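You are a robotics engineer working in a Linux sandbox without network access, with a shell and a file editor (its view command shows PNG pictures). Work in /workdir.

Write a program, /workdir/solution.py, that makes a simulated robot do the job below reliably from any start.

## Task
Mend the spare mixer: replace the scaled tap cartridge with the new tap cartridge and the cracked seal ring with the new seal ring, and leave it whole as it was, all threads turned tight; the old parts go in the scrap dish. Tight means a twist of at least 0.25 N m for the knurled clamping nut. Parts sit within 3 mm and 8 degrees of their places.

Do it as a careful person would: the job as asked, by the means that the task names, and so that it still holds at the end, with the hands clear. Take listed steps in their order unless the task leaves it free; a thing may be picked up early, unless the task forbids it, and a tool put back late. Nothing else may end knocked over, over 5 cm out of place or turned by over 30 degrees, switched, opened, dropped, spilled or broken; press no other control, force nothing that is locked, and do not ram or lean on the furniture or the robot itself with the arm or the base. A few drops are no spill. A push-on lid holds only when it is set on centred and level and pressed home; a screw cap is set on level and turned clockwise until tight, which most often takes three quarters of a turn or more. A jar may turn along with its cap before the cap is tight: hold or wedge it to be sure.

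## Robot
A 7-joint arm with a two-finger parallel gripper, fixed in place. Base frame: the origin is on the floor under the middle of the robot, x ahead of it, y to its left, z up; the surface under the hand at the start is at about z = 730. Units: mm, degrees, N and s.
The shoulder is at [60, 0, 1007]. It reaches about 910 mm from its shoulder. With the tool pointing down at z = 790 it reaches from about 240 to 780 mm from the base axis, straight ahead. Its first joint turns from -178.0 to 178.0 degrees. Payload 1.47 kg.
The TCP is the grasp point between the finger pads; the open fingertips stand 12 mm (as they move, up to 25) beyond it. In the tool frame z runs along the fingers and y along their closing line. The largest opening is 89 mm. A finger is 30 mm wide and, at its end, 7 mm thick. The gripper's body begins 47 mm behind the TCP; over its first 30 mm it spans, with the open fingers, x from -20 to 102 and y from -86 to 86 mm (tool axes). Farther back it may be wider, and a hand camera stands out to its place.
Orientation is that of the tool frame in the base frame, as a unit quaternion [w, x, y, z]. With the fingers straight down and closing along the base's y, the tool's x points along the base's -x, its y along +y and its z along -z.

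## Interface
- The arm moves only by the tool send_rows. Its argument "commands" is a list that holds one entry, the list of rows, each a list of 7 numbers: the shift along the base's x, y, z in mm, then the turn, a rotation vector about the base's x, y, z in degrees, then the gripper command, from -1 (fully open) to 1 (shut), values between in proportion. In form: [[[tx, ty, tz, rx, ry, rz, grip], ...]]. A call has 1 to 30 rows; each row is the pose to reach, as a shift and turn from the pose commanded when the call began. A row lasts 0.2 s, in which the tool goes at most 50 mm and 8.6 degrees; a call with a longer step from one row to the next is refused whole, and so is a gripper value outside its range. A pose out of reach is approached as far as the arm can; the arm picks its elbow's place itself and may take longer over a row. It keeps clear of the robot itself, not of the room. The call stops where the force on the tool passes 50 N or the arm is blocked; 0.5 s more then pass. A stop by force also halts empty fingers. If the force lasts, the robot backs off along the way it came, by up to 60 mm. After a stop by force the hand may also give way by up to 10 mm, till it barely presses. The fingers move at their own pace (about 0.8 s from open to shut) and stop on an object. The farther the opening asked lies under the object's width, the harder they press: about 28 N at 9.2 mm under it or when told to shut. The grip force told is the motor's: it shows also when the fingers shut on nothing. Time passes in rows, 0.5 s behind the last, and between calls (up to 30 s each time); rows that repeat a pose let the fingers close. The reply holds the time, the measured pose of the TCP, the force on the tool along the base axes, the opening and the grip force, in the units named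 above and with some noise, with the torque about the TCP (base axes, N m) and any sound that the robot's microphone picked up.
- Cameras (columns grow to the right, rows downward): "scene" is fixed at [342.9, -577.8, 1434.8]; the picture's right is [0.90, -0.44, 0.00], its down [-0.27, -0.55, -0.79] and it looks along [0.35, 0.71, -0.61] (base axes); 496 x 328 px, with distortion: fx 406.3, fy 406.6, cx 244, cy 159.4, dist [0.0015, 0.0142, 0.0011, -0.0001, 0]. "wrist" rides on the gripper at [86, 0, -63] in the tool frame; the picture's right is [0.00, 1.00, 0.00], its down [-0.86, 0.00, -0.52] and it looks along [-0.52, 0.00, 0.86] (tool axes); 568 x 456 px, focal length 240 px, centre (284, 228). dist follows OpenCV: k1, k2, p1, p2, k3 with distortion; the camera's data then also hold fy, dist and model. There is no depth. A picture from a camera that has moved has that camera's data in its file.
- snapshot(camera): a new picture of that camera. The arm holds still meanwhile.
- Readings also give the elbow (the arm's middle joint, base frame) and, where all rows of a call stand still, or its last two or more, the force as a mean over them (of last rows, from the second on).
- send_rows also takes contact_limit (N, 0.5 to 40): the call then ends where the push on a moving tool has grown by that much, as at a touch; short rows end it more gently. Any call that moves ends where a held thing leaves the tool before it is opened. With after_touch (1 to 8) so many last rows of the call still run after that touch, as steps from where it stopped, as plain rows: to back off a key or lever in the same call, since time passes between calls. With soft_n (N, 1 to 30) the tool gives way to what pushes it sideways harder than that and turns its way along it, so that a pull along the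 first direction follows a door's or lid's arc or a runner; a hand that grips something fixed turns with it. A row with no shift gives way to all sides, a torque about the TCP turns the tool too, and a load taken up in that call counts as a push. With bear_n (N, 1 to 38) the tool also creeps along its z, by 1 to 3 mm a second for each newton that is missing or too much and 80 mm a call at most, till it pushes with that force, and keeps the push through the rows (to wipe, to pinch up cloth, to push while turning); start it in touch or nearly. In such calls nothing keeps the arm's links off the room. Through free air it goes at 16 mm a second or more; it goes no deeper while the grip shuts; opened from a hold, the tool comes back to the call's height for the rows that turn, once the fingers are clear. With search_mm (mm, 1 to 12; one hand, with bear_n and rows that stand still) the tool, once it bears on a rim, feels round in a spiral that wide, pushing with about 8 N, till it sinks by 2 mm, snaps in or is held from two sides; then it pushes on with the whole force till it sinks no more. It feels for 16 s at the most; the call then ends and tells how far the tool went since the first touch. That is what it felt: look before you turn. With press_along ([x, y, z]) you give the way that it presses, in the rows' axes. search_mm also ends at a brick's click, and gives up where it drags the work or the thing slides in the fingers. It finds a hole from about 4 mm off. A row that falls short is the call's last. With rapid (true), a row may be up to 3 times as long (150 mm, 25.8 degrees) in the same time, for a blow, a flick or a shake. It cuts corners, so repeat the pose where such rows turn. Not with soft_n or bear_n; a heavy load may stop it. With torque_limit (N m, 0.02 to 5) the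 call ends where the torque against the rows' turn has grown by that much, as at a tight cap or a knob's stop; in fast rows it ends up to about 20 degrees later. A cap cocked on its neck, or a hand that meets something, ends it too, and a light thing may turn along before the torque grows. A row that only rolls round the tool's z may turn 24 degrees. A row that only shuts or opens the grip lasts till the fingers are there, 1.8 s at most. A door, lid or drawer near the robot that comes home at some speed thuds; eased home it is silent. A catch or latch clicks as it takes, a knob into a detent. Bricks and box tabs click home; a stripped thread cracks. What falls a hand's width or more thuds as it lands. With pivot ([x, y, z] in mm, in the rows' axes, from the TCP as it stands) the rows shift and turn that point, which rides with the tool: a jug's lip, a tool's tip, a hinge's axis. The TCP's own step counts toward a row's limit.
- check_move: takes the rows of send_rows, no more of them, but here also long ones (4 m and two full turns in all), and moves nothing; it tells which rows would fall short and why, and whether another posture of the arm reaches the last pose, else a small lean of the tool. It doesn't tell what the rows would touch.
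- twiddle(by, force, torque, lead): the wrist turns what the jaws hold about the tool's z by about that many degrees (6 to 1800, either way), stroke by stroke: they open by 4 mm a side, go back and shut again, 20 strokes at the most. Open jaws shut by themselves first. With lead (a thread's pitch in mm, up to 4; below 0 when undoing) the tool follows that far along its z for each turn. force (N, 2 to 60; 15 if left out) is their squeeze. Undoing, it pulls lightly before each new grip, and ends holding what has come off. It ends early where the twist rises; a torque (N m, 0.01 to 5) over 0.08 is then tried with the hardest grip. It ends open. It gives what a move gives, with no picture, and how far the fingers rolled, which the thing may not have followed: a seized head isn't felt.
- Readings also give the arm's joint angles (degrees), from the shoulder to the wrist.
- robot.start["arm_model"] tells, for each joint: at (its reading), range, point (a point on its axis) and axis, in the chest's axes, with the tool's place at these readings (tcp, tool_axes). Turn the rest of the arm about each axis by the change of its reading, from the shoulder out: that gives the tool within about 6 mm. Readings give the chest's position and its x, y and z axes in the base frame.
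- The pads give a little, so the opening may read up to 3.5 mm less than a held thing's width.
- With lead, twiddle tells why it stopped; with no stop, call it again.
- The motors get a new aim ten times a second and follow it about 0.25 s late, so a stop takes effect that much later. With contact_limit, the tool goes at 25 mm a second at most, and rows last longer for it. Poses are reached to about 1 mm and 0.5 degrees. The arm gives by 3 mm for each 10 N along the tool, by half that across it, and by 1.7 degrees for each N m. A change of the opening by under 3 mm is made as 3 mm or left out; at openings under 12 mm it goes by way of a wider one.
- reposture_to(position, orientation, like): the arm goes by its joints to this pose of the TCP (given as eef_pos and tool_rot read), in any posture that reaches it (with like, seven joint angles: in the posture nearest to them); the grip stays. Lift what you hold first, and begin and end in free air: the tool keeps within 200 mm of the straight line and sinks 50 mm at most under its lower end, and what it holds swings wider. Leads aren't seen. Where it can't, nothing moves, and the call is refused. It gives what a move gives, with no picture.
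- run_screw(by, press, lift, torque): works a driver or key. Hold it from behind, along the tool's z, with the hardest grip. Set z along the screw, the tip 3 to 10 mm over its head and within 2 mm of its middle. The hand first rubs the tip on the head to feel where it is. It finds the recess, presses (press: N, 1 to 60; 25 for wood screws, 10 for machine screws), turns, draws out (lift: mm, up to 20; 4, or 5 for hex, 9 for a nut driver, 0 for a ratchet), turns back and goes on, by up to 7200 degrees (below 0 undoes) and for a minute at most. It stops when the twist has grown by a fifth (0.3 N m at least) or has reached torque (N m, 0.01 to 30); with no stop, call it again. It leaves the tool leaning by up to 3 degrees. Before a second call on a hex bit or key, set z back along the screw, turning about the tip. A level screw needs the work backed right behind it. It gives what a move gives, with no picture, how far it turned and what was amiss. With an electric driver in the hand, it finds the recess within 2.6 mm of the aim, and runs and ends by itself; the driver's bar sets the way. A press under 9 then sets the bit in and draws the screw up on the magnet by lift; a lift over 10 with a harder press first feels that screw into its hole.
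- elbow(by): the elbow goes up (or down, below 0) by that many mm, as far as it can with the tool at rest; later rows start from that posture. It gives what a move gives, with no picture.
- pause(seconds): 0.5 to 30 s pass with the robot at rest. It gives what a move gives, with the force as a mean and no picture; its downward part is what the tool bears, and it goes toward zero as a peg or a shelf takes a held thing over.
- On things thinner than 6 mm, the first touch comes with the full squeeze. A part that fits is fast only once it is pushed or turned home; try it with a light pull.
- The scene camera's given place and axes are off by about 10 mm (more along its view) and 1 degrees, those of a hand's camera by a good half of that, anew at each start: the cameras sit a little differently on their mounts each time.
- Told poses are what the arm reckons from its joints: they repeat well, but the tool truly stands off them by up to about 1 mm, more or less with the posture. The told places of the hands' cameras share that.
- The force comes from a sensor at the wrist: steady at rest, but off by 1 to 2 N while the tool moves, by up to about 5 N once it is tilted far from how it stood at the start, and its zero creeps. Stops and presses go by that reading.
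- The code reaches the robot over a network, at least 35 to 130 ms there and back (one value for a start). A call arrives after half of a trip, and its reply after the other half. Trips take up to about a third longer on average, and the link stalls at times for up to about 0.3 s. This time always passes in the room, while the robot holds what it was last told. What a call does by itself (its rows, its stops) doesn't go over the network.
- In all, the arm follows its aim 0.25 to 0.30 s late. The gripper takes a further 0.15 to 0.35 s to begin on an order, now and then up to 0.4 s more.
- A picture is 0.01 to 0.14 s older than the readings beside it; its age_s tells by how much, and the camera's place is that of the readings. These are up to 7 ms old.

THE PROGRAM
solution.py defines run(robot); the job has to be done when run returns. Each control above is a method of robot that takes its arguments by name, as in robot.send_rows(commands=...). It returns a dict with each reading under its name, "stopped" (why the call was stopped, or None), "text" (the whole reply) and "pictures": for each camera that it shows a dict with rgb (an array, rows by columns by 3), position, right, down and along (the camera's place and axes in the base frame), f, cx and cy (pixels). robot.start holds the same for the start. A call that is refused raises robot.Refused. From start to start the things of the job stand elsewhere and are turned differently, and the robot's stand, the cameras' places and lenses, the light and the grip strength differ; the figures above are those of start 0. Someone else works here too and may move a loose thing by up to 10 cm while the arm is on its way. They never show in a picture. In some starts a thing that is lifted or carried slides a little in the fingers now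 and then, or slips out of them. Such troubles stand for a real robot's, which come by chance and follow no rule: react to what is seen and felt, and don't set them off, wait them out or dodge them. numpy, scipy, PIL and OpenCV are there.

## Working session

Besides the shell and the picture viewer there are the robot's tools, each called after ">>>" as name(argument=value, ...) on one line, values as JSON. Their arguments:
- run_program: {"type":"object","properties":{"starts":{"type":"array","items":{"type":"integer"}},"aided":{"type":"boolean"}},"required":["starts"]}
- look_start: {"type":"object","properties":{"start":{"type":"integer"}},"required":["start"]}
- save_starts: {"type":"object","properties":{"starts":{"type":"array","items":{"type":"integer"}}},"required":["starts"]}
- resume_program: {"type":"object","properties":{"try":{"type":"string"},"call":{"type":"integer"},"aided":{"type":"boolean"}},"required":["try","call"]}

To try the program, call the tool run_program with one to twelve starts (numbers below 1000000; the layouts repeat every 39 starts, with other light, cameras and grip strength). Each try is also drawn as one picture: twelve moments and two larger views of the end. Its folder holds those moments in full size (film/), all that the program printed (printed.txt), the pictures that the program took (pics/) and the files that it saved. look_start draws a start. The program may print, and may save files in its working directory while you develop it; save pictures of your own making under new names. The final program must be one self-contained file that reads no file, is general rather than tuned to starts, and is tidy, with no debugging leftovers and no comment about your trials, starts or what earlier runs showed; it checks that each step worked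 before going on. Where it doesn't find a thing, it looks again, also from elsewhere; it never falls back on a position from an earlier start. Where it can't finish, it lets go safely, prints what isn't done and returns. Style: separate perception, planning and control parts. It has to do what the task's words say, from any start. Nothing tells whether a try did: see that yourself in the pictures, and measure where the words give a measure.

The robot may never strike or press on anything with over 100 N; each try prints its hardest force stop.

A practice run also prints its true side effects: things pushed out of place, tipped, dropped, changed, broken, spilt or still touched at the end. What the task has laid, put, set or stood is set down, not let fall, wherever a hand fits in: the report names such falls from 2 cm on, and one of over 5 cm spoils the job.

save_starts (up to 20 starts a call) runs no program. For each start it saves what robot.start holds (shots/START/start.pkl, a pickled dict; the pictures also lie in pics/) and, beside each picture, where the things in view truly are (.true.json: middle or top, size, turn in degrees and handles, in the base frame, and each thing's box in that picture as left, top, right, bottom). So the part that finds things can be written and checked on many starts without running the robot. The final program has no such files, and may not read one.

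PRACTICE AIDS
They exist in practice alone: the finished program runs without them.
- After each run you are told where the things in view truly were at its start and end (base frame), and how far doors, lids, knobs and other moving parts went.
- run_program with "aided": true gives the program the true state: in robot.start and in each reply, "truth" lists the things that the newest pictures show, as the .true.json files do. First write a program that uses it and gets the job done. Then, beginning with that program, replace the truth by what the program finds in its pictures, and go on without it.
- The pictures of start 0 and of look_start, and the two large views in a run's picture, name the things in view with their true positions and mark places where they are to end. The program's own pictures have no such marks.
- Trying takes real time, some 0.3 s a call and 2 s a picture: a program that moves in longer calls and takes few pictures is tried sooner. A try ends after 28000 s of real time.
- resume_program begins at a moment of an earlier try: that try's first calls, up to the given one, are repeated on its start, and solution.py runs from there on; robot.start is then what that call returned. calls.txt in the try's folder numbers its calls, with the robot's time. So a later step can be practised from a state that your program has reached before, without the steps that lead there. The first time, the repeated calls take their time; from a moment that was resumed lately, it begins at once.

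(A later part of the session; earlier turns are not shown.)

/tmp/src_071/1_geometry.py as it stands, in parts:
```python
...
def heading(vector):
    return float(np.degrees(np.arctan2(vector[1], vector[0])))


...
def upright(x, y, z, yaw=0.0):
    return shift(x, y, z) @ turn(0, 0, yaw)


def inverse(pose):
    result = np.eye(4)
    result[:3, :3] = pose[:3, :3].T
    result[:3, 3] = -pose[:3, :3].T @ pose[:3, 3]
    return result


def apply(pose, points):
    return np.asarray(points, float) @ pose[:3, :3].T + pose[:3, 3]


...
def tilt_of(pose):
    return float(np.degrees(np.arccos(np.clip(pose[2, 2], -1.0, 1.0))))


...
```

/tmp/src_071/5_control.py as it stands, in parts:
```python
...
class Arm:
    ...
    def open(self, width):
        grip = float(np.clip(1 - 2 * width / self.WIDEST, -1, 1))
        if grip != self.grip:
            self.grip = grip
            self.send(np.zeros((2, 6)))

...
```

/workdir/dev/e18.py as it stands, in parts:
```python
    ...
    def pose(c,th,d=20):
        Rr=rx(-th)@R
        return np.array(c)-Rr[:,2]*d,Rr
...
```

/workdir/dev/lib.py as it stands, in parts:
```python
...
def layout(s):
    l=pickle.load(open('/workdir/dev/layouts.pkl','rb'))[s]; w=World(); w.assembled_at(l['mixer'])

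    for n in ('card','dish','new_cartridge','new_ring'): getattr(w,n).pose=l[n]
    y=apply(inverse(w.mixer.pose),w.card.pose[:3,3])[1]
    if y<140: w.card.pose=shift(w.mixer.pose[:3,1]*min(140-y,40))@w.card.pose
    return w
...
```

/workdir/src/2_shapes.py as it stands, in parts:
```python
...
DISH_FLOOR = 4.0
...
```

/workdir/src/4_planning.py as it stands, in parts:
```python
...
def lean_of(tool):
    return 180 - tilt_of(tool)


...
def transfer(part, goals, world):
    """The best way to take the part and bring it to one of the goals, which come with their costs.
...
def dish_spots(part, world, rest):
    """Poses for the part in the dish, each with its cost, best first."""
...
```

View /workdir/tmp/m.png

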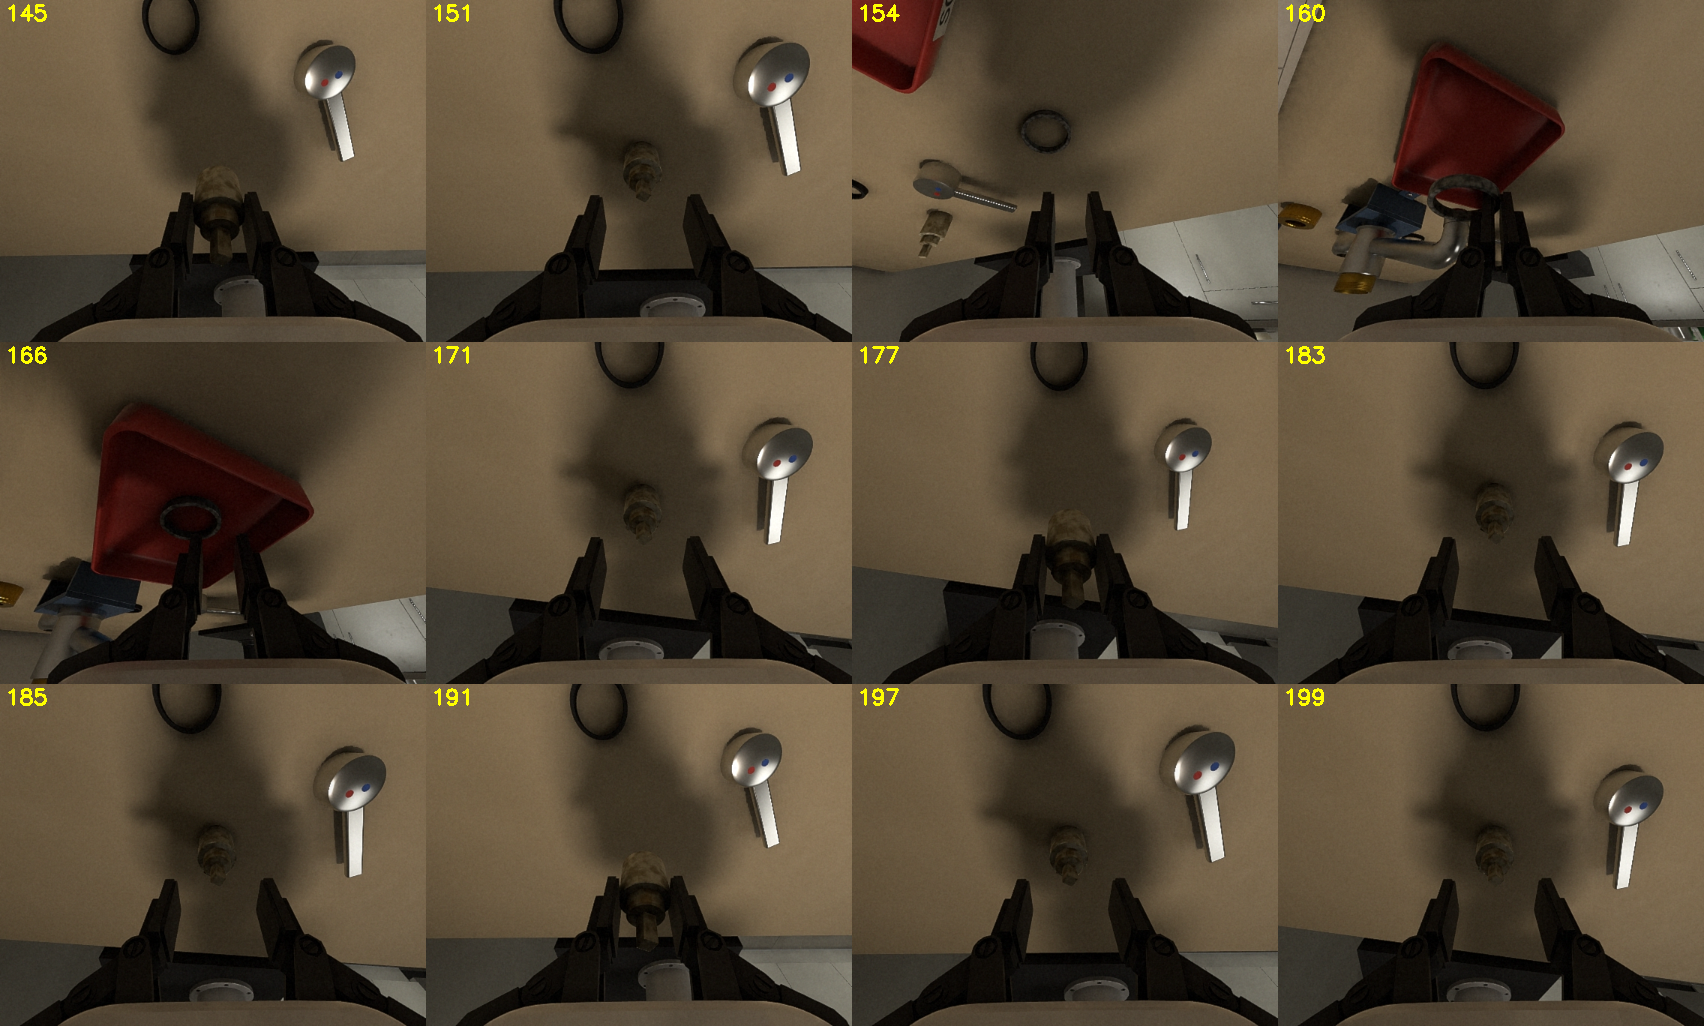

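```bash
cd /workdir; cat src/4_planning.py
```

```text
# =====================================================================================
# Planning
# =====================================================================================

DOWN = np.diag([-1.0, 1.0, -1.0, 1.0])
UPPER_ARM, FOREARM, FOREARM_CRANK, WRIST_OFFSET, TOOL_LENGTH = 297.7, 351.2, 12.7, 76.0, 247.0
ROOMY = 15.0
CRUISE_HEIGHT = 80.0
RING_DEPTH, RING_DROP = 8.0, 6.0
SHUT_TIPS = lattice((-15, 0, 15), (-7, 7), (fingertip(0),))

Posture = namedtuple("Posture", "wrist stretch bend roll")


class NoWay(Trouble):
    """No move was found that does what is wanted."""


def posture(tool):
    """How the arm stands at a tool pose with its elbow up: the wrist's place, bend and roll."""
    along = tool[:3, 2]
    flange = tool[:3, 3] - TOOL_LENGTH * along - SHOULDER_AT
    outward = forearm = level(heading(flange))
    for _ in range(6):
        aside = unit(forearm - along * (forearm @ along))
        wrist = flange - WRIST_OFFSET * aside
        stretch = float(np.linalg.norm(wrist))
        cosine = (FOREARM ** 2 + stretch ** 2 - UPPER_ARM ** 2) / (2 * FOREARM * stretch)
        slope = np.arcsin(wrist[2] / stretch) - np.arccos(min(cosine, 1.0)) - np.radians(FOREARM_CRANK)
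        forearm = level(heading(wrist)) * np.cos(slope) + UP * np.sin(slope)
    bend = np.degrees(np.arccos(np.clip(forearm @ along, -1, 1))) if aside @ outward > 0 else 0.0
    return Posture(wrist + SHOULDER_AT, stretch, bend, heading((aside @ tool[:3, 0], -aside @ tool[:3, 1])))


def reachable(tool, slack=0.0):
    """Whether the arm takes this pose well inside its limits; slack 1 uses up the margins."""
    arm = posture(tool)
    return (200 < arm.stretch < 638 + 7 * slack and arm.bend > 22 - 10 * slack
            and abs(arm.roll) < 150 + 30 * slack)


def pulled_in(tool):
    """The pose moved towards the robot as far as its reach needs."""
    for _ in range(60):
        if posture(tool).stretch < 637:
            break
        tool = shift(-5 * level(heading(tool[:3, 3] - SHOULDER_AT))) @ tool
    return tool


def lean_and_yaw(tool):
    """A tool's turn as a lean (a level rotation vector) after a yaw from pointing straight down."""
    along = tool[:3, 2]
    lean = unit(np.cross(along, UP)) * np.degrees(np.arccos(np.clip(-along[2], -1, 1)))
    return lean, heading(-(turn(-lean) @ tool)[:3, 0])


def lean_of(tool):
    return 180 - tilt_of(tool)


def line(start, end, roll=None, step=25.0, turning=8.0):
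    """The poses of a straight move; given the wrist's roll, it turns the way that the wrist can."""
    (lean, yaw), (last_lean, last_yaw) = lean_and_yaw(start), lean_and_yaw(end)
    swing = wrap(heading(end[:3, 3] - SHOULDER_AT) - heading(start[:3, 3] - SHOULDER_AT))
    natural = 0.0 if roll is None else roll - posture(end).roll + swing
    twist = natural + wrap(last_yaw - yaw - natural)
    count = max(apart(start, end) / step, (abs(twist) + np.linalg.norm(last_lean - lean)) / turning, 1)
    return [shift(start[:3, 3] + share * (end - start)[:3, 3]) @ turn(lean + share * (last_lean - lean))
            @ turn(0, 0, yaw + share * twist) @ DOWN
            for share in np.linspace(0, 1, int(np.ceil(count)) + 1)[1:]]


def hand_points(opening, load=()):
    """Points all over the hand and its load, each a thing with its pose in the hand."""
    return np.vstack([skin_of(finger_shape(opening), 8), skin_of(palm_shape(opening) + camera_shape(), 15),
                      *(apply(hold, thing.skin) for thing, hold in load)])


def clearance(tools, hand, things):
    """For each tool pose, the room between the things and the hand or the wrist."""
    points = np.vstack([apply(tool, hand) for tool in tools])
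    wrists = np.array([posture(tool).wrist for tool in tools])
    return np.minimum(gaps(points, things, 25).reshape(len(tools), -1).min(axis=1),
                      gaps(wrists, things, 90) - 65)


def lowest(tool, hand):
    return float(apply(tool, hand)[:, 2].min())


def raised(tool, z):
    return pulled_in(shift(0, 0, max(z - tool[2, 3], 0)) @ tool)


def way_out(tool, hand, things):
    """The pose, near this one, from which the hand can go straight up; None if it is shut in."""
    need = min(ROOMY, clearance([tool], hand, things)[0]) - 2
    shifts = [0 * UP, -50 * tool[:3, 2], -100 * tool[:3, 2] if lean_of(tool) > 5 else 0 * UP,
              *(3 * UP + reach * level(angle) for reach in (20, 50, 100) for angle in range(0, 360, 30))]
    best = None, min(need, 2.0)
    for vector in shifts:
        free = shift(vector) @ tool
        path = line(tool, free, step=10) + line(free, raised(free, TABLE + 260), step=15)
        room = clearance(path, hand, things).min()
        if room > best[1] and reachable(free, 1.0):
            if room >= need:
                return free
            best = free, room
    return best[0]


def route(start, roll, goal, hand, things):
    """The legs of a move that keeps clear of the things: straight if short, else up and over."""
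    ends = clearance([start, goal], hand, things)
    if ends[1] < -3:
        raise NoWay("there is no room for the hand")
    direct = line(start, goal, roll, 10)
    if (np.linalg.norm((goal - start)[:2, 3]) < 30 and all(reachable(tool, 1.0) for tool in direct)
            and clearance(direct, hand, things).min() >= min(ROOMY, *ends) - 2
            and min(lowest(tool, hand) for tool in direct) > min(lowest(start, hand), lowest(goal, hand)) - 1):
        return [line(start, goal, roll)]
    out, back = way_out(start, hand, things), way_out(goal, hand, things)
    if out is not None and back is not None:
        for z in np.arange(min(out[2, 3], back[2, 3]), TABLE + 450, 20):
            high, far = raised(out, z), raised(back, z)
            cruise = [high] + line(high, far, roll, 15)
            if (min(lowest(tool, hand) for tool in cruise) >= TABLE + CRUISE_HEIGHT
                    and all(reachable(tool, 1.0) for tool in cruise[1:])
                    and clearance(cruise, hand, things).min() >= ROOMY - 2):
                legs = [(start, out), (out, high), (high, far, roll), (far, back, None, 14), (back, goal, None, 14)]
                return [line(*leg) for leg in legs if not np.allclose(leg[0], leg[1], atol=1e-3)]
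    raise NoWay("there is no free way for the hand")


def high_lookout(bearing, roll):
    """A pose close to the robot and high over the table, with the wrist at this roll."""
    return shift(380 * level(bearing) + UP * (TABLE + 370)) @ turn(0, 0, bearing - roll - 180) @ DOWN


def low_lookout(tool, hand, things):
    """The pose on the way out from this one where the hand is just above all loose things."""
    out = way_out(tool, hand, things)
    if out is None:
        raise NoWay("there is no free way for the hand")
    return raised(out, out[2, 3] + TABLE + CRUISE_HEIGHT - lowest(out, hand))


def over_stack(tool, load, world):
    """The pose straight over this one at which the load is clear of the mixer."""
    top = max(thing.points[:, 2].max() for thing in world.stack())
    return shift(0, 0, max(0.0, top + 16 - min(lowest(tool @ hold, thing.skin) for thing, hold in load))) @ tool


def hunting_grounds(thing, world):
    """Where to look for a missing thing: places, each with a distance and bearings to look from."""
    mixer = world.mixer.pose[:3, 3]
    if thing.last_place is not None:
        for bearing in (-70, 70):
            yield np.r_[thing.last_place[:2], TABLE + 20], 250, (bearing,)
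    places = mixer + grid(400, 200)
    reach = np.linalg.norm((places - SHOULDER_AT)[:, :2], axis=1)
    places = places[(reach > 300) & (reach < 760) & (world.within_area(places) > 90)]
    for place in sorted(places, key=lambda place: np.linalg.norm(place - mixer)):
        yield place, 280, (-80, 80)


def viewpoint(points, distance, mount, hand, things, cost):
    """The tool pose with the least cost from which the camera sees the points, about so far off."""
    target, options = points.mean(axis=0), []
    others = [(thing.shape, thing.pose) for thing in things]
    for yaw in range(0, 360, 15):
        tool = turn(0, 0, yaw) @ DOWN
        tool = pulled_in(shift(target - apply(tool @ mount, (0, 0, distance))) @ tool)
        for _ in range(12):
            if clearance([tool], hand, things)[0] >= ROOMY:
                break
            tool = raised(tool, tool[2, 3] + 20)
        camera = tool @ mount
        local = apply(inverse(camera), points)
        seen = (np.abs(local[:, :2]) < local[:, 2:] * (1.05, 0.85)).all(axis=1)
        seen &= ~hidden_by([(blind_shape(89), tool), *others], points, camera[:3, 3])
        if reachable(tool):
            options.append((cost(tool, camera[:3, 3] - target) + 300 * (1 - seen.mean()), yaw, tool))
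    if not options:
        raise NoWay("there is no place to look from")
    return min(options)[2]


def hand_on(grip, spin, pitch=0.0):
    """The tool's pose in the frame of a part that it holds."""
    pinch, inset = (grip.tips, 0.0) if pitch == 0 else (grip.pinch, min(grip.pinch - 2.5, 9.0))
    return (grip.frame @ turn(0, 0, spin) @ shift(0, grip.aside, pinch) @ turn(0, pitch, 0) @ DOWN
            @ shift(0, 0, inset - fingertip(grip.width)))


def holding_of(part, grip, tool):
    """The tool's pose in the frame of a part.

    The frame of a round part that is tumbled or taken by its wall is first turned to the hand.
    """
    holding = inverse(part.pose) @ tool
    if grip.aside or part.round and tilt_of(part.pose) > 30:
        return turn(0, 0, 90 - heading(holding[:3, 1])) @ holding
    return holding


def hold_of(part, grip, tool):
    """The part's pose in the hand once the fingers have drawn it to their middle."""
    hold = inverse(holding_of(part, grip, tool))
    return shift(0, -grip.aside - apply(hold @ grip.frame, (0, 0, grip.pinch))[1], 0) @ hold


def kept_off_floor(tool, grip, floor):
    """The pose moved so that a leaning finger's lower corner stays off the floor: aside first, and then up."""
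    fingers = lattice((-15, 15), (-grip.width / 2 - 7, grip.width / 2 + 7), (fingertip(grip.width),))
    lacking = max(0.0, floor + grip.floor - lowest(tool, fingers))
    aside = min(lacking / max(abs(tool[2, 0]), 0.1), lean_of(tool) / 3, 13.0)
    tool = tool @ shift(np.sign(tool[2, 0]) * aside, 0, 0)
    return shift(0, 0, max(0.0, floor + grip.floor - lowest(tool, fingers))) @ tool


def clears_floor(tool, hand, floor):
    """Whether the hand stays off the floor, with room to spare behind the fingers."""
    return (apply(tool, hand)[:, 2] - 8 * (hand[:, 2] < -30)).min() > floor - 1


def backed_off(tool, part, opening):
    """The pose along the tool's axis at which the fingertips are clear of the part."""
    nearest = apply(inverse(tool), part.points)[:, 2].min()
    return tool @ shift(0, 0, min(0.0, nearest - fingertip(opening) - 14))


def is_handy(tool, grip):
    """Whether the hand can work like this on the table: not too flat, and with its fingers side by side."""
    return lean_of(tool) < 66 and abs(tool[2, 1]) < grip.askew


def strain(tool, room):
    """A cost for a tool pose: little room, lean, a wrist rolled far, and an arm near its limits."""
    return (2 * max(0.0, 14 - room) + 10 * max(0.0, 4 - room) + 0.4 * lean_of(tool)
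            + (posture(tool).roll / 60) ** 2 + 25 * (not reachable(tool)))


def grasps(part, grip, pitches, world):
    """The tool poses that can take the part as it lies, each with its cost, best first."""
    fixed = world.on_mixer(part)
    floor = world.floor_at(part.middle)
    things = world.known(*world.stack()) if fixed else world.known(part)
    hand, closing, options = hand_points(grip.opening), hand_points(grip.width + 3), []
    for spin, pitch in itertools.product(grip.spins, pitches):
        holding = hand_on(grip, spin, pitch)
        ideal = part.pose @ (kept_off_floor(holding, grip, 0) if is_handy(holding, grip) else holding)
        if not is_handy(ideal, grip):
            continue
        tool = kept_off_floor(ideal, grip, floor)
        entry = backed_off(tool, part, grip.opening)
        if (tool[2, 3] - ideal[2, 3] < 16 and clears_floor(tool, hand, floor)
                and reachable(tool, 0.6) and reachable(entry, 0.8)
                and (grip.aside or gaps(apply(tool, closing), [part], 1).min() > 0)):
            room = room_for(line(entry, tool, step=20) + [entry], hand, things, world)
            if room > 1.5:
                options.append((strain(tool, room) + 200 * abs(tool[2, 1]) + 30 * world.misses_at(tool), tool))
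    return sorted(options, key=lambda option: option[0])


def room_for(tools, hand, things, world):
    """The least clearance at these poses, where the dish's floor counts as a floor."""
    lift = shift(0, 0, 0 if world.within_dish(tools[0][:3, 3]) < -20 else 6)
    return clearance([lift @ tool for tool in tools], hand, things).min()


def transfer(part, goals, world):
    """The best way to take the part and bring it to one of the goals, which come with their costs.

    Gives the grip and the tool pose that takes it, or None.
    """
    best, fitting = (np.inf, None), any(pose[2, 3] > TABLE + 80 for _, pose in goals)
    for rank, grip in enumerate(part.grips):
        options = [(cost + 15 * rank, tool, holding_of(part, grip, tool))
                   for cost, tool in grasps(part, grip, grip.fitting if fitting else grip.moving, world)]
        options = [option for option in options if goals and is_handy(goals[0][1] @ option[2], grip)]
        for cost, tool, holding in options[:60]:
            if cost < best[0]:
                extra, goal = best_goal(part, grip, holding, goals, world, best[0] - cost)
                if goal is not None:
                    best = cost + extra - 1, (grip, tool)
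    return best[1]


def best_goal(part, grip, holding, goals, world, limit=np.inf):
    """Of the goals, the one that is best reached with the tool so posed in the part's frame."""
    hand, best, tried = hand_points(grip.opening), (limit, None), 0
    for cost, goal in goals:
        tool = goal @ holding
        if cost >= best[0] or tried > 40:
            break
        if (is_handy(tool, grip) and cost + strain(tool, ROOMY) < best[0] and reachable(tool, 0.3)
                and reachable(shift(0, 0, 45) @ tool, 0.6)
                and clears_floor(tool, hand, world.floor_at(goal[:3, 3]))):
            tried += 1
            things = world.known(part, *(world.stack() if goal[2, 3] > TABLE + 80 else ()))
            room = room_for([tool, tool @ shift(0, 0, -30), shift(0, 0, 30) @ tool], hand, things, world)
            cost += strain(tool, room) + 30 * world.misses_at(tool)
            if room > 4 and cost < best[0]:
                best = cost, goal
    return best


def free_spots(part, world, rest):
    """Poses for the part on the open table, each with its cost, best first.

    On its side, it lies so that the hand can lean over its top to stand it up.
    """
    mixer = world.mixer.pose[:3, 3]
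    places = mixer + grid(400, 25)
    reach = np.linalg.norm((places - SHOULDER_AT)[:, :2], axis=1)
    things = world.known(part)
    room = np.minimum(gaps(places + 20 * UP, things, 120), gaps(places + 100 * UP, things, 120))
    costs = 0.1 * np.linalg.norm(places - mixer, axis=1) + 0.4 * (100 - room).clip(0)
    costs += 0.5 * (reach - 520).clip(0) * (tilt_of(rest) > 30)
    usable = np.flatnonzero((reach > 330) & (reach < 660) & (room > 65) & (world.within_area(places) > 180))
    options = []
    for index in usable[np.argsort(costs[usable])][:25]:
        for yaw in range(0, 360, 30):
            pose = upright(*places[index], yaw) @ rest
            top = pose[:3, 2] * (1, 1, 0)
            if abs(top @ (places[index] - SHOULDER_AT)) < 0.4 * reach[index]:
                needed = np.vstack([apply(pose, part.skin[::5]), places[index] + 30 * UP + np.outer((80, 140), top)])
                options.append((costs[index] + 0.5 * (70 - gaps(needed, things, 70).min()), pose))
    return sorted(options, key=lambda option: option[0])


def dish_spots(part, world, rest):
    """Poses for the part in the dish, each with its cost, best first."""
    options, things = [], world.known(part, world.dish)
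    for x, y, yaw in itertools.product(range(-45, 46, 15), range(-24, 25, 12), range(0, 360, 30)):
        pose = world.dish.pose @ upright(x, y, DISH_FLOOR, yaw) @ rest
        points = apply(pose, part.skin[::3])
        inside, room = world.within_dish(points).min(), gaps(points, things, 60).min()
        if inside > 6 and room > 5:
            options.append((0.4 * (40 - min(inside, 40)) + 0.3 * (60 - room), pose))
    return sorted(options, key=lambda option: option[0])


def at_part(tool, part, ahead, on_top, floor):
    """The pose of shut fingers, turned like this tool: low in the part, or with a corner dipped into its top."""
    tips, point = apply(tool, SHUT_TIPS), apply(part.pose, (0, 0, part.grips[0].pinch))
    if on_top:
        point = (part.pose @ part.shape[0].middle)[:3] + 0.55 * part.shape[0].radius * ahead
        point[2] = part.points[:, 2].max() - 5
        return shift(point - tips[tips[:, 2] < tips[:, 2].min() + 1].mean(axis=0)) @ tool
    height = floor + max(3.0, 0.4 * (point[2] - floor))
    return shift(*(point - tips.mean(axis=0))[:2], height - tips[:, 2].min()) @ tool


def stroke(part, direction, length, on_top, world):
    """How shut fingers best move a part so far in a direction: from behind, or by its top.

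    Gives the tool's poses: to come in, at the part, and at the end; or None.
    """
    hand, ahead, things = hand_points(0), level(direction), world.known(part)
    slants = [0 * UP, *(angle * level(direction + side) for angle in (25, 50) for side in range(0, 360, 45))]
    floor, options = world.floor_at(part.middle), []
    for yaw, lean in itertools.product(range(0, 360, 30 if on_top else 90), slants):
        tool = at_part(turn(lean) @ turn(0, 0, direction + yaw) @ DOWN, part, ahead, on_top, floor)
        if abs(posture(tool).roll) > 150 or world.misses_at(tool) or not clears_floor(tool, hand, floor):
            continue
        end = shift(length * ahead) @ tool
        while not on_top and gaps(apply(tool, hand), [part], 9).min() < 6:
            if part.shape[0].distance(apply(inverse(part.pose) @ tool, hand)).min() < 0:
                end = shift(length * ahead) @ tool
            tool = shift(-2 * ahead) @ tool
        entry = backed_off(tool, part, 0)
        tools = [tool, *line(tool, entry, step=15), *line(tool, end, step=15)]
        if room_for([tool], hand, things, world) > 1.5 and all(reachable(pose, 0.7) for pose in tools):
            room = room_for(tools, hand, things, world)
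            cost = strain(tool, room) + 10 * (yaw % 180 == 0) + 2 * gaps(apply(tool, SHUT_TIPS), [part], 50).min()
            options += [(cost, len(options), (entry, tool, end))] * int(room > 1.5)
    return min(options)[2] if options else None


def can_take(part, world):
    return any(grasps(part, grip, grip.moving, world) for grip in part.grips)


def hindrances(part, world):
    """The other loose parts, each of which alone keeps the hand from this one."""
    if can_take(part, world):
        return []
    return [other for other in world.loose() if other.grips and other is not part
            and gaps(part.points, [other], 100).min() < 100 and can_take(part, world.supposing(other, None)[1])]


def shoving(part, world, least):
    """The stroke that best brings a part out into the open, at least so long if it can be; None if there is none."""
    things, points, moves = world.known(part), part.points[::2] + 6 * UP * world.in_dish(part), []
    for direction, length in itertools.product(range(0, 360, 15), (30, 60, 100, 150)):
        rooms = [gaps(points + way * level(direction), things, 50).min() for way in spread_over(0, length, 8)]
        end = part.middle + length * level(direction)
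        if min(rooms) > min(rooms[0], 2) - 2:
            awkward = max(0.0, abs(np.linalg.norm((end - SHOULDER_AT)[:2]) - 460) - 120)
            cost = 0.1 * length + 0.3 * awkward - rooms[-1] - 0.3 * gaps(end[None] + 90 * UP, things, 100)[0]
            moves.append((max(0, least - length), cost, direction, length))
    moves = [move[2:] for move in sorted(moves)]
    freeing = (move for move in moves if move[1] >= least
               and can_take(*world.supposing(part, shift(move[1] * level(move[0])) @ part.pose)))
    strokes = itertools.chain((stroke(part, *move, False, world) for move in itertools.chain(freeing, moves)),
                              (stroke(part, *move, True, world) for move in moves))
    return next(filter(None, strokes), None)


def turned_round(pose):
    """A round part's goal in all its turns."""
    return [(0.0, pose @ turn(0, 0, yaw)) for yaw in range(0, 360, 15)]


def levelling(ring, cartridge, bottom, things, margin):
    """How to take a hanging ring from outside, level it and lower it round its cartridge.

    Gives the cost and the tool's poses: to come in, to take it, and on the way down to the height
    of its underside at the bottom; or None if that leaves less room than the margin.
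    """
    ring = ring @ turn(180, 0, 0) @ shift(0, 0, -8) if ring[2, 2] < 0 else ring
    middle, tilt, axis = apply(ring, (0, 0, 4)), tilt_of(ring), apply(cartridge, (0, -0.7, 0))
    direction = heading(ring[:3, 2]) if tilt > 10 else heading(middle - axis)
    squared = turn(unit(np.cross(UP, ring[:3, 2])) * tilt) @ turn(0, 0, direction)
    shoulder = axis[2] + SHOULDER
    clear = max(middle[2] + 2.5, shoulder + 6) if tilt > 10 or middle[2] > shoulder else middle[2] + 3
    flat = turn(0, 0, direction)
    stations = [shift(middle) @ squared, shift(middle + 2.5 * UP) @ squared, shift(*middle[:2], clear) @ flat,
                shift(*axis[:2], clear) @ flat, shift(*axis[:2], bottom + 4) @ flat]
    hand, options = hand_points(ROUND_GRIP.opening), []
    ways = [(spin, 1) for spin in (within(15) if tilt > 10 else ALL_ROUND)]
    for spin, pitch in ways + list(itertools.product((0, 180), (0, 0.5))):
        holding = (turn(0, -pitch * tilt, 0) @ turn(0, 0, spin) @ DOWN
                   @ shift(0, 0, RING_DEPTH - fingertip(ROUND_GRIP.width)))
        tools = [station @ holding for station in stations]
        tools.insert(0, tools[0] @ shift(0, 0, -45))
        if all(reachable(tool, 1 - margin / 6) for tool in tools):
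            room = clearance(tools[:-1] + [shift(0, 0, 10) @ tools[-1]], hand, things).min()
            if room > margin:
                options.append((strain(tools[1], room) + strain(tools[-1], room) + 3 * pitch
                                + 6 * (tilt > 10 and spin % 180 > 0), len(options), tools))
    return (min(options)[0], min(options)[2]) if options else None


def unhooking_spots(cartridge, rider, world):
    """Where to stand a cartridge so that the ring that rides on it can be led down; best first."""
    options, things = [], world.known()
    for extra, spots in ((0, dish_spots(cartridge, world, cartridge.standing)[:120]),
                         (80, free_spots(cartridge, world, cartridge.standing)[:48])):
        for cost, pose in spots:
            plans = list(itertools.takewhile(bool, (
                levelling(pose @ turn(0, 0, swing) @ rider, pose, pose[2, 3] + RING_DROP, things, 6)
                for swing in (-12, 12))))
            if len(plans) == 2:
                options.append((extra + cost + max(plan[0] for plan in plans), pose))
    return sorted(options, key=lambda option: option[0])


def hooking_spots(cartridge, world):
    """Where on a fitted cartridge's shoulder a ring can be laid by its wall; best first.

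    The ring lies to one side, which leaves room for the finger that is inside it.
    """
    options, things = [], world.known(cartridge, world.new_ring)
    for side in (0, 90, 180):
        pose = cartridge.pose @ turn(0, 0, side - 90) @ shift(0, 7.3, SHOULDER)
        plan = levelling(perched(cartridge.pose, heading(pose[:3, 1])), cartridge.pose,
                         world.seat(world.new_ring)[2, 3], things, 6)
        if plan:
            options.append((plan[0], pose))
    return sorted(options, key=lambda option: option[0])
```

```bash
cd /workdir; cat dev/lib.py | head -70; grep -n "class World" -A175 src/2_shapes.py src/3_perception.py | cut -d- -f3- | head -200
```

```text
import glob,pickle,os,sys,json,time
import numpy as np,cv2
np.set_printoptions(precision=2,suppress=True,linewidth=200,legacy="1.25")
for _f in sorted(glob.glob('/workdir/src/[0-7]_*.py')): exec(compile(open(_f).read(),_f,'exec'))
class Log:
    def __init__(s,run):
        s.dir=f'/workdir/runs/{run}' if '_start' in run else glob.glob(f'/workdir/runs/{run}*')[0]; L=pickle.load(open(s.dir+'/log.pkl','rb'))
        P=sorted(glob.glob(s.dir+'/pics/*_wrist.png'),key=lambda p:int(os.path.basename(p).split('_')[0]))
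        s.E={}; P=P[-len(L):] if os.path.exists(s.dir+'/trace.txt') and len(P)>len(L)+1 else P
        for e,p in zip(L,P): e['png']=p; s.E[e['call']]=e
        s.final=L[-1]['mount']
    def world(s,c):
        w=World(); e=s.E[c];
        for t in w.things: t.pose=e['poses'][t.name]
        return w
    def view(s,c,w=None,mount=None):
        e=s.E[c]; d=json.load(open(e['png'][:-3]+'json')); d['rgb']=cv2.imread(e['png'])[:,:,::-1]
        cam=Camera.__new__(Camera); cam.mount=s.final if mount is None else mount; cam.table_colour=e['table']
        w=w or s.world(c); by={t.name:t for t in w.things}
        v=cam.view(d,e['tool'],e['opening'],[(by[n],h) for n,h in e['load']]); v.rgb=d['rgb']; v.name=f"{os.path.basename(s.dir)}:{c}"; v.tool=e['tool']; v.truth=e['truth']; v.index=c
        v.load=[(by[n],h) for n,h in e['load']]
        return v
def bright(rgb):
    im=rgb.astype(np.float32); im=im/np.percentile(im,97)
    return np.clip(im**0.7*235,0,255).astype(np.uint8)[:,:,::-1]
def draw(v,items,centre=None,half=80,k=3,others=()):
    if centre is None: x0=y0=0; size=(int(568*k),int(456*k))
    else: x0,y0=np.round(v.project(np.array(centre,float))).astype(int)-half; size=(int(2*half*k),)*2
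    im=cv2.warpAffine(bright(v.rgb),np.array([[k,0,-x0*k],[0,k,-y0*k]],float),size,flags=cv2.INTER_CUBIC)
    for i,(sh,po) in enumerate(items):
        P,N=v.outline(sh,po,[it for j,it in enumerate(items) if j!=i]+list(others),4)
        for u in v.project(apply(po,P)):
            cv2.circle(im,tuple(np.round((u-[x0,y0])*k*16).astype(int)),int(8+2*k),(0,255,0),-1,cv2.LINE_AA,4)
    cv2.putText(im,v.name,(4,14),0,0.45,(0,255,255),1)
    return im
def sheet(ims,cols,out='/workdir/tmp/m.png'):
    ims=list(ims); h=max(i.shape[0] for i in ims); w=max(i.shape[1] for i in ims)
    ims=[cv2.copyMakeBorder(i,0,h-i.shape[0],0,w-i.shape[1],0) for i in ims]
    while len(ims)%cols: ims.append(ims[0]*0)
    cv2.imwrite(out,np.vstack([np.hstack(ims[r:r+cols]) for r in range(0,len(ims),cols)]))
NAMES = {"handle": "tap handle", "dome cover": "dome cover", "clamping nut": "knurled clamping nut", "cracked ring": "cracked seal ring",
         "new ring": "new seal ring", "scaled cartridge": "scaled tap cartridge", "new cartridge": "new tap cartridge", "scrap dish": "scrap dish"}
def true_pose(t,truth):
    r=truth.get(NAMES.get(t.name))
    if not r or r.get('tilt',0)>2: return None
    if t.name=='scrap dish':
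        c=r.get('top',r.get('centre')); return upright(c[0],c[1],730,r['yaw'])
    return shift(np.array(r['centre'],float))@turn(0,0,r['yaw'])@shift(-t.centre)
def layout(s):
    l=pickle.load(open('/workdir/dev/layouts.pkl','rb'))[s]; w=World(); w.assembled_at(l['mixer'])

    for n in ('card','dish','new_cartridge','new_ring'): getattr(w,n).pose=l[n]
    y=apply(inverse(w.mixer.pose),w.card.pose[:3,3])[1]
    if y<140: w.card.pose=shift(w.mixer.pose[:3,1]*min(140-y,40))@w.card.pose
    return w
def closeups(run,name,lo,hi,n=6,mm=55,px=200,model=None):
    """the nearest views of a thing by its true place"""
    L=Log(run); c=[]
    for k,e in L.E.items():
        t=e['truth'].get(NAMES[name])
        if t and lo<=k<=hi:
            C=np.array(t['centre'],float); loc=apply(inverse(e['tool']@L.final),C)
            if loc[2]>0 and (np.abs(loc[:2])<loc[2]*np.array((0.9,0.7))).all(): c.append((np.linalg.norm(loc),k,C,round(heading((e['tool']@L.final)[:3,3]-C)/35)))
    out=[];seen=set()
    for d,k,C,b in sorted(c,key=lambda x:x[0]):
        if b in seen or len(out)>=n: continue
        seen.add(b); v=L.view(k); h=int(mm/v.pixel_size(C)); out.append(draw(v,model(v,C) if model else [],C,h,px/h))
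    return out
src/2_shapes.py:224:class World:
    """All that is known of the table and of what is on it."""

    def __init__(self):
        stand = lattice((-40, -32, 32, 40), (-32, -16, 0, 16, 32), (38.6,))
        paper = apply(turn(0, CARD_LEAN, 0), lattice((0,), range(-195, 196, 30), (15, 50, 90)))
        tray = lattice(range(-66, 67, 22), range(-45, 46, 18), (DISH_FLOOR,))
        rubber = circles((22, 0), (23.6, 4), (22, 8))
        shell = circles((16, 40.6), (20, 38.7), (26.6, 20), (26.6, 8), (18, 29.3))
        on_side, on_head, on_rib = turn(0, 90, 0), turn(180, 0, 0), turn(-90, 0, 0) @ turn(0, 0, 150)
        on_lever, lever_up = ([turn(0, dip, 0) @ turn(side, 0, 0) for side in (90, -90)] for dip in (8.7, -60))
        keyed = dict(grips=[BODY_GRIP, STEM_GRIP], seat=92, period=90, tumbles=[on_rib])
        self.mixer = Thing("mixer", mixer_shape(), "blue", stand)
        self.card = Thing("card", card_shape(), "grey", paper)
        self.dish = Thing("scrap dish", dish_shape(), "red", tray, period=180)
        self.handle = Thing("handle", handle_shape(), "chrome", (),
                            [HANDLE_GRIP, high_up(HANDLE_GRIP, 12), *FACE_GRIPS, SKIRT_GRIP], 146,
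                            tumbles=[*on_lever, on_head], poised=[turn(42, 0, 0), turn(-42, 0, 0), *lever_up])
        self.dome = Thing("dome cover", dome_shape(), "chrome", shell,
                          [DOME_GRIP, high_up(DOME_GRIP, 16)], 104, tumbles=[on_side, on_head])
        self.nut = Thing("clamping nut", nut_shape(), "brass", circles((23.4, 12), (18, 23)),
                         [NUT_GRIP, high_up(NUT_GRIP, 13)], 111, tumbles=[on_side, on_head])
        self.old_cartridge = Thing("scaled cartridge", cartridge_shape(), "mottled",
                                   circles((17.3, 12), (17.3, 30), (15, SHOULDER), (12, 45), (6, 50)), **keyed)
        self.new_cartridge = Thing("new cartridge", cartridge_shape(), "blue",
                                   circles((17.3, 30), (15, SHOULDER)), **keyed)
        self.old_ring = Thing("cracked ring", ring_shape(), "plain", (), [WALL_GRIP], 102)
        self.new_ring = Thing("new ring", ring_shape(), "dark", rubber, [WALL_GRIP], 102)
        self.things = list(vars(self).values())
        outer = [solid for part in (self.dome, self.handle)
                 for solid in placed(part.shape, shift(0, 0, part.seat))]
        self.whole = Thing("whole mixer", mixer_shape() + outer, "blue", stand)
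        self.astray = set()
        self.mistakes, self.misses, self.leads = [], [], {}

    def assembled_at(self, pose):
        self.mixer.pose = pose
        for part in (self.handle, self.dome, self.nut, self.old_ring, self.old_cartridge):
            self.note_seated(part)

    def note_seated(self, part):
        part.pose = None
        self.place(part, self.seat(part))

    def place(self, thing, pose):
        """Note where a thing is.  It has turned no more than it must have; a dish takes its contents along."""
        if thing.pose is not None and max(tilt_of(pose), tilt_of(thing.pose)) < 45:
            turned = wrap(heading(pose[:3, 0]) - heading(thing.pose[:3, 0]))
            pose = pose @ turn(0, 0, -thing.period * round(turned / thing.period))
        if thing is self.dish and thing.pose is not None:
            for part in filter(self.in_dish, self.known(thing)):
                self.place(part, pose @ inverse(thing.pose) @ part.pose)
        thing.pose, thing.last_place = pose, apply(pose, thing.centre)
        self.astray.discard(thing)
        self.leads.pop(thing, None)

    def doubt(self, part, pose):
        """Note that a part has to be looked for, which was last at this pose."""
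        self.place(part, pose)
        self.astray.add(part)

    def misses_at(self, tool):
        """How often the hand has failed at about this pose."""
        return sum(is_near(tool, miss, 120, 20) for miss in self.misses)

    def supposing(self, part, pose):
        """Copies of a part and of the world, in which it has this pose."""
        moved, world = copy.copy(part), copy.copy(self)
        moved.pose, world.things = pose, [moved if thing is part else thing for thing in self.things]
        return moved, world

    def partner(self, ring):
        """The cartridge that a ring goes with; None for other things."""
        return {self.old_ring: self.old_cartridge, self.new_ring: self.new_cartridge}.get(ring)

    def known(self, *left_out):
        return [thing for thing in self.things if thing.pose is not None and thing not in left_out]

    def around(self, *left_out):
        """The shapes and poses of the other things."""
        return [(thing.shape, thing.pose) for thing in self.known(*left_out)]

    def seat(self, part):
        return self.mixer.pose @ shift(0, 0, part.seat)

    def is_seated(self, part):
        return part.pose is not None and apart(part.pose, self.seat(part)) < 4 and tilt_of(part.pose) < 8

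    def off_axis(self, point):
        """The level distance from the mixer's axis."""
        return float(np.linalg.norm((point - self.mixer.pose[:3, 3])[:2]))

    def on_mixer(self, thing):
        if thing is self.mixer or thing.pose is None:
            return thing is self.mixer
        return self.off_axis(thing.pose[:3, 3]) < 40 and thing.pose[2, 3] > TABLE + 80

    def stack(self):
        """The mixer and the parts that are on it."""
        return [thing for thing in self.known() if self.on_mixer(thing)]

    def loose(self):
        return [thing for thing in self.known(self.card) if not self.on_mixer(thing)]

    def in_dish(self, thing):
        return thing.pose is not None and self.within_dish(thing.middle) > 3 and thing.middle[2] < TABLE + 60

    def within_dish(self, points):
        """How far inside the dish's walls the points are, seen from above."""
        if self.dish.pose is None:
            return np.full(np.shape(points)[:-1], -np.inf)
        return ((77.5, 57.5) - np.abs(apply(inverse(self.dish.pose), points)[..., :2])).min(axis=-1)

    def within_area(self, points):
        """How far the points are inside the work area: round the mixer, and about within reach."""
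        reach = np.linalg.norm((points - SHOULDER_AT)[..., :2], axis=-1)
        inside = np.minimum(930 - reach, 2 * (reach - 230))
        if self.mixer.pose is None:
            return inside
        return np.minimum(inside, WORK_RADIUS - np.linalg.norm((points - self.mixer.pose[:3, 3])[..., :2], axis=-1))

    def floor_at(self, point):
        return TABLE + DISH_FLOOR * float(self.within_dish(point) > 0)

    def has_room(self, thing, pose):
        """Whether a thing can lie like this: on the table, not inside another, and not ruled out."""
        middle = apply(pose, thing.centre)
        if sum(other is thing and is_near(pose, false, 12, 15) for other, false in self.mistakes) > 1:
            return False
        rings, cartridges = (self.old_ring, self.new_ring), (self.old_cartridge, self.new_cartridge)
        nested = rings if thing in cartridges else cartridges if thing in rings else ()
        others = [other for other in self.known(thing, *nested)
                  if not (thing is self.dish and self.in_dish(other))]
        return (self.within_area(middle) > (150 if thing is self.whole else 0)
                and gaps(apply(pose, thing.skin), others, 1).min() > -5 and gaps(middle[None], others, 1)[0] > -3)
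```

```bash
cd /workdir; grep -n "GRIP" src/2_shapes.py | head -30; grep -n "^Grip" -B3 -A32 src/2_shapes.py | head -70; grep -n "def dish_shape" -B3 -A22 src/2_shapes.py; grep -n "def put" -A48 src/6_skills.py; grep -n "def take" -A30 src/6_skills.py
```

```text
133:HANDLE_GRIP = Grip(44, 64, 3, 12, within(30))
134:SKIRT_GRIP = Grip(44, 60, 3, 8, ALL_ROUND, (), (180, 165, -165, 150, -150, 135, -135))
135:FACE_GRIPS = [Grip(25.2, 42, 26, 35, (0, 180), (), (0, 15, -15, 30, -30), askew=0.85,
137:DOME_GRIP = Grip(52.6, 72, 5.5, 16, ALL_ROUND)
138:NUT_GRIP = Grip(47, 64, 4.5, 12, ALL_ROUND)
139:BODY_GRIP = Grip(34.7, 54, 29, 24, tuple(spin + 90 for spin in within(45)))
140:STEM_GRIP = Grip(9.4, 26, 52, 59, SIDES, (0,), (0,))
141:ROUND_GRIP = Grip(47.4, 62, 1.5, 4, ALL_ROUND)
144:WALL_GRIP = Grip(5.6, 22, 0, 3, ALL_ROUND, (18, -18), (18, -18, *SLANTS), 20.7, 0.5)
235:        keyed = dict(grips=[BODY_GRIP, STEM_GRIP], seat=92, period=90, tumbles=[on_rib])
240:                            [HANDLE_GRIP, high_up(HANDLE_GRIP, 12), *FACE_GRIPS, SKIRT_GRIP], 146,
243:                          [DOME_GRIP, high_up(DOME_GRIP, 16)], 104, tumbles=[on_side, on_head])
245:                         [NUT_GRIP, high_up(NUT_GRIP, 13)], 111, tumbles=[on_side, on_head])
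250:        self.old_ring = Thing("cracked ring", ring_shape(), "plain", (), [WALL_GRIP], 102)
251:        self.new_ring = Thing("new ring", ring_shape(), "dark", rubber, [WALL_GRIP], 102)
114-# and the frame in the part for which all this holds.
115-SLANTS = (30, -30, 45, -45)
116-ANY_SLANT = tuple(range(-165, 181, 15))
117:Grip = namedtuple("Grip", "width opening tips pinch spins fitting moving aside floor askew frame",
118-                  defaults=((0,), ANY_SLANT, 0.0, 2.0, 0.35, np.eye(4)))
119-ALL_ROUND = tuple(range(0, 360, 15))
120-SIDES = (0, 90, 180, 270)
121-
122-
123-def within(span):
124-    """The hand's turns that bring the closing line so near to the part's y axis."""
125-    return tuple(spin for spin in ALL_ROUND if abs(wrap(2 * spin)) <= 2 * span)
126-
127-
128-def high_up(grip, tips):
129-    """A grip with the fingertips this high, which needs less room but serves only to move the part."""
130-    return grip._replace(tips=tips, fitting=(), moving=(0,))
131-
132-
133-HANDLE_GRIP = Grip(44, 64, 3, 12, within(30))
134-SKIRT_GRIP = Grip(44, 60, 3, 8, ALL_ROUND, (), (180, 165, -165, 150, -150, 135, -135))
135-FACE_GRIPS = [Grip(25.2, 42, 26, 35, (0, 180), (), (0, 15, -15, 30, -30), askew=0.85,
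136-                   frame=shift(0, 0, 12.7) @ turn(side, 0, 0) @ shift(0, 0, -21.9)) for side in (90, -90)]
137-DOME_GRIP = Grip(52.6, 72, 5.5, 16, ALL_ROUND)
138-NUT_GRIP = Grip(47, 64, 4.5, 12, ALL_ROUND)
139-BODY_GRIP = Grip(34.7, 54, 29, 24, tuple(spin + 90 for spin in within(45)))
140-STEM_GRIP = Grip(9.4, 26, 52, 59, SIDES, (0,), (0,))
141-ROUND_GRIP = Grip(47.4, 62, 1.5, 4, ALL_ROUND)
142-# An empty ring gives way, so it is taken by its wall.  A whole finger would wedge in its bore:
143-# the hand slants and dips only a corner in.
144-WALL_GRIP = Grip(5.6, 22, 0, 3, ALL_ROUND, (18, -18), (18, -18, *SLANTS), 20.7, 0.5)
145-
146-
147-# How a ring can rest round a standing cartridge: its tilt, how far aside and how high its middle is,
148-# and how readily that is believed.  It is hooked on the shoulder or the rib, lies on the mixer's
149-# neck, or lies on the floor.
59-    return [Lathe([(20.4, 0), (23.6, 0), (23.6, 8), (20.4, 8)], (0, 1, 2, 3), (1,))]
60-
61-
62:def dish_shape():
63-    solids = [Block((-80, -60, 0), (80, 60, DISH_FLOOR), ())]
64-    for side in (-1, 1):
65-        solids += [Block((-80, 57.5 * side, 0), (80, 60 * side, 27.5), ("top",)),
66-                   Block((77.5 * side, -60, 0), (80 * side, 60, 27.5), ("top",))]
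67-    return solids
68-
69-
70-def card_shape():
71-    """The instruction card: its frame lies in the middle of its lower edge, x towards its back."""
72-    lean = turn(0, CARD_LEAN, 0)
73-    return [Block((0, -210, 0), (0.7, 210, 297), pose=lean),
74-            Block((0, -201, 9), (0.7, 201, 288), pose=lean),
75-            Block((0.7, -205, 30), (60, 205, 290), (), lean)]
76-
77-
78-def fingertip(opening):
79-    """How far the fingertips stand beyond the TCP."""
80-    return float(np.interp(opening, (0, 20, 35, 45, 55, 70, 89), (24.2, 25.1, 24.4, 23.5, 21.9, 18.7, 12)))
81-
82-
83-def finger_shape(opening):
84-    half, tip = opening / 2, fingertip(opening)
357:    def put(self, goals):
358-        """Set the held part down at the best of the goals that the function gives; tell whether it can."""
359-        part, world = next(iter(self.load)), self.world
360-        for slack in (10, 10, 20, 20):
361-            goal = self.choose_goal(goals())
362-            if goal is None:
363-                return False
364-            self.go(low_lookout(shift(0, 0, 30) @ self.tool_for(goal), self.hand(), world.known()))
365-            view, dish = self.look(), world.dish.pose
366-            self.check_hold(view)
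367-            if world.within_dish(goal[:3, 3]) > 0:
368-                self.find(world.dish, [view])
369-                if not is_near(dish, world.dish.pose, 5, 5):
370-                    continue
371-            tool = self.tool_for(goal)
372-            self.go(shift(0, 0, 30) @ tool)
373-            free = (self.arm.feel(shift(0, 0, 10) @ tool, 4, 3.0)
374-                    and self.arm.feel(shift(0, 0, -12) @ tool, 3, 1.0))
375-            if not free and self.arm.tool[2, 3] < tool[2, 3] + slack:
376-                self.release()
377-                part.pose = None if part.poised and tilt_of(goal) > 30 else goal
378-                self.find(part, [self.look()])
379-                return True
380-            self.lift_clear()
381-            self.review()
382-        raise Trouble(f"the {part.name} can't be set down")
383-
384-    def park(self):
385-        """Set the held part down on the open table: upright if the hold allows, at the worst as it hangs."""
386-        part, hold = next(iter(self.load.items()))
387-        for rest in (*part.rests, part.laid(DOWN @ shift(-hold[:3, 3]) @ hold)):
388-            if self.put(lambda: free_spots(part, self.world, rest)):
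389-                return
390-        raise Lost(f"there is no place to reach with the {part.name}")
391-
392-    def review(self):
393-        """Look anew at all that lies loose."""
394-        views = self.look_round_mixer()
395-        for thing in self.world.loose():
396-            self.sighted(thing, views)
397-
398-    # ----- fitting -----
399-
400-    def set_on(self, goals, slack, force, width):
401-        """Lower the held part to within the slack of a goal on the mixer; give the tool pose that has it there.
402-
403-        Where it does not go on, it is put aside for a fresh grip.
404-        """
405-        part = next(iter(self.load))
253:    def take(self, part, goals, identify=None):
254-        """Pick a loose part up so that it can go to one of the goals; tell whether there is such a way.
255-
256-        Where its turn takes several looks to identify, that holds for as long as it stays in its place.
257-        """
258-        for _ in range(4):
259-            plan = transfer(part, goals, self.world)
260-            if plan is None:
261-                return False
262-            (grip, tool), planned = plan, part.pose
263-            self.arm.open(grip.opening)
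264-            self.go(low_lookout(backed_off(tool, part, grip.opening), self.hand(), self.world.known()))
265-            self.find(part, [self.look()])
266-            if identify and apart(planned, part.pose) < 4:
267-                part.pose = shift((part.pose - planned)[:3, 3]) @ planned
268-            if is_near(planned, part.pose, 6, 12):
269-                self.grasp(part, grip, part.pose @ inverse(planned) @ tool)
270-                self.lift_clear()
271-                return True
272-            if identify:
273-                identify(part)
274-        raise Trouble(f"the {part.name} does not stay in its place")
275-
276-    def shove(self, part):
277-        """Push a loose part that can't be taken as it lies, farther each time; tell whether there is a way."""
278-        arm, world, planned = self.arm, self.world, part.pose
279-        self.shoves[part] += 1
280-        plan = shoving(part, world, 30 * self.shoves[part])
281-        if plan is None:
282-            return False
283-        arm.shut()
```

```bash
cd /workdir; cat > tmp/d157.py <<'E'
exec(open('/workdir/dev/lib.py').read())
w=layout(1)
print(w.mixer.pose[:3,3], w.dish.pose[:3,3], heading(w.dish.pose[:3,0]), w.card.pose[:3,3])
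w.handle.pose=upright(480,-90,730,200); w.dome.pose=upright(560,130,730,0); w.nut.pose=upright(660,130,730,0)
w.old_ring.pose=upright(636,-194,730+DISH_FLOOR,0)
c=w.old_cartridge; c.pose=upright(464,33,730,-59)
for rest in c.rests:
    sp=dish_spots(c,w,rest)
    print('rest tilt',tilt_of(rest),len(sp), sorted({tuple(np.round(apply(inverse(w.dish.pose),p[:3,3])[:2])) for _,p in sp})[:30])
    t=time.time(); r=transfer(c,sp,w); print(r and (r[0].width,lean_of(r[1])),time.time()-t)
E
python tmp/d157.py
```

```text
[615.   8. 730.] [ 632. -182.  730.] -67.0 [ 783.39 -135.91  730.  ]
rest tilt 0.0 48 [(-45.0, -24.0), (-45.0, 12.0), (-45.0, 24.0), (-30.0, 24.0)]
None 8.06520962715149
rest tilt 90.0 28 [(-64.0, -24.0), (-64.0, 24.0), (-59.0, -7.0), (-59.0, -5.0), (-59.0, 5.0), (-59.0, 7.0), (-47.0, -41.0), (-47.0, -17.0), (-47.0, 17.0), (-47.0, 29.0), (-47.0, 41.0), (-45.0, -46.0), (-45.0, -34.0), (-45.0, -22.0), (-45.0, 22.0), (-45.0, 34.0), (-45.0, 46.0), (-30.0, -46.0), (-30.0, 34.0), (-30.0, 46.0), (-28.0, -41.0), (-28.0, -29.0), (-28.0, -17.0), (-28.0, 17.0), (-28.0, 29.0), (-28.0, 41.0), (-13.0, -41.0), (-13.0, 41.0)]
None 0.33929920196533203
```

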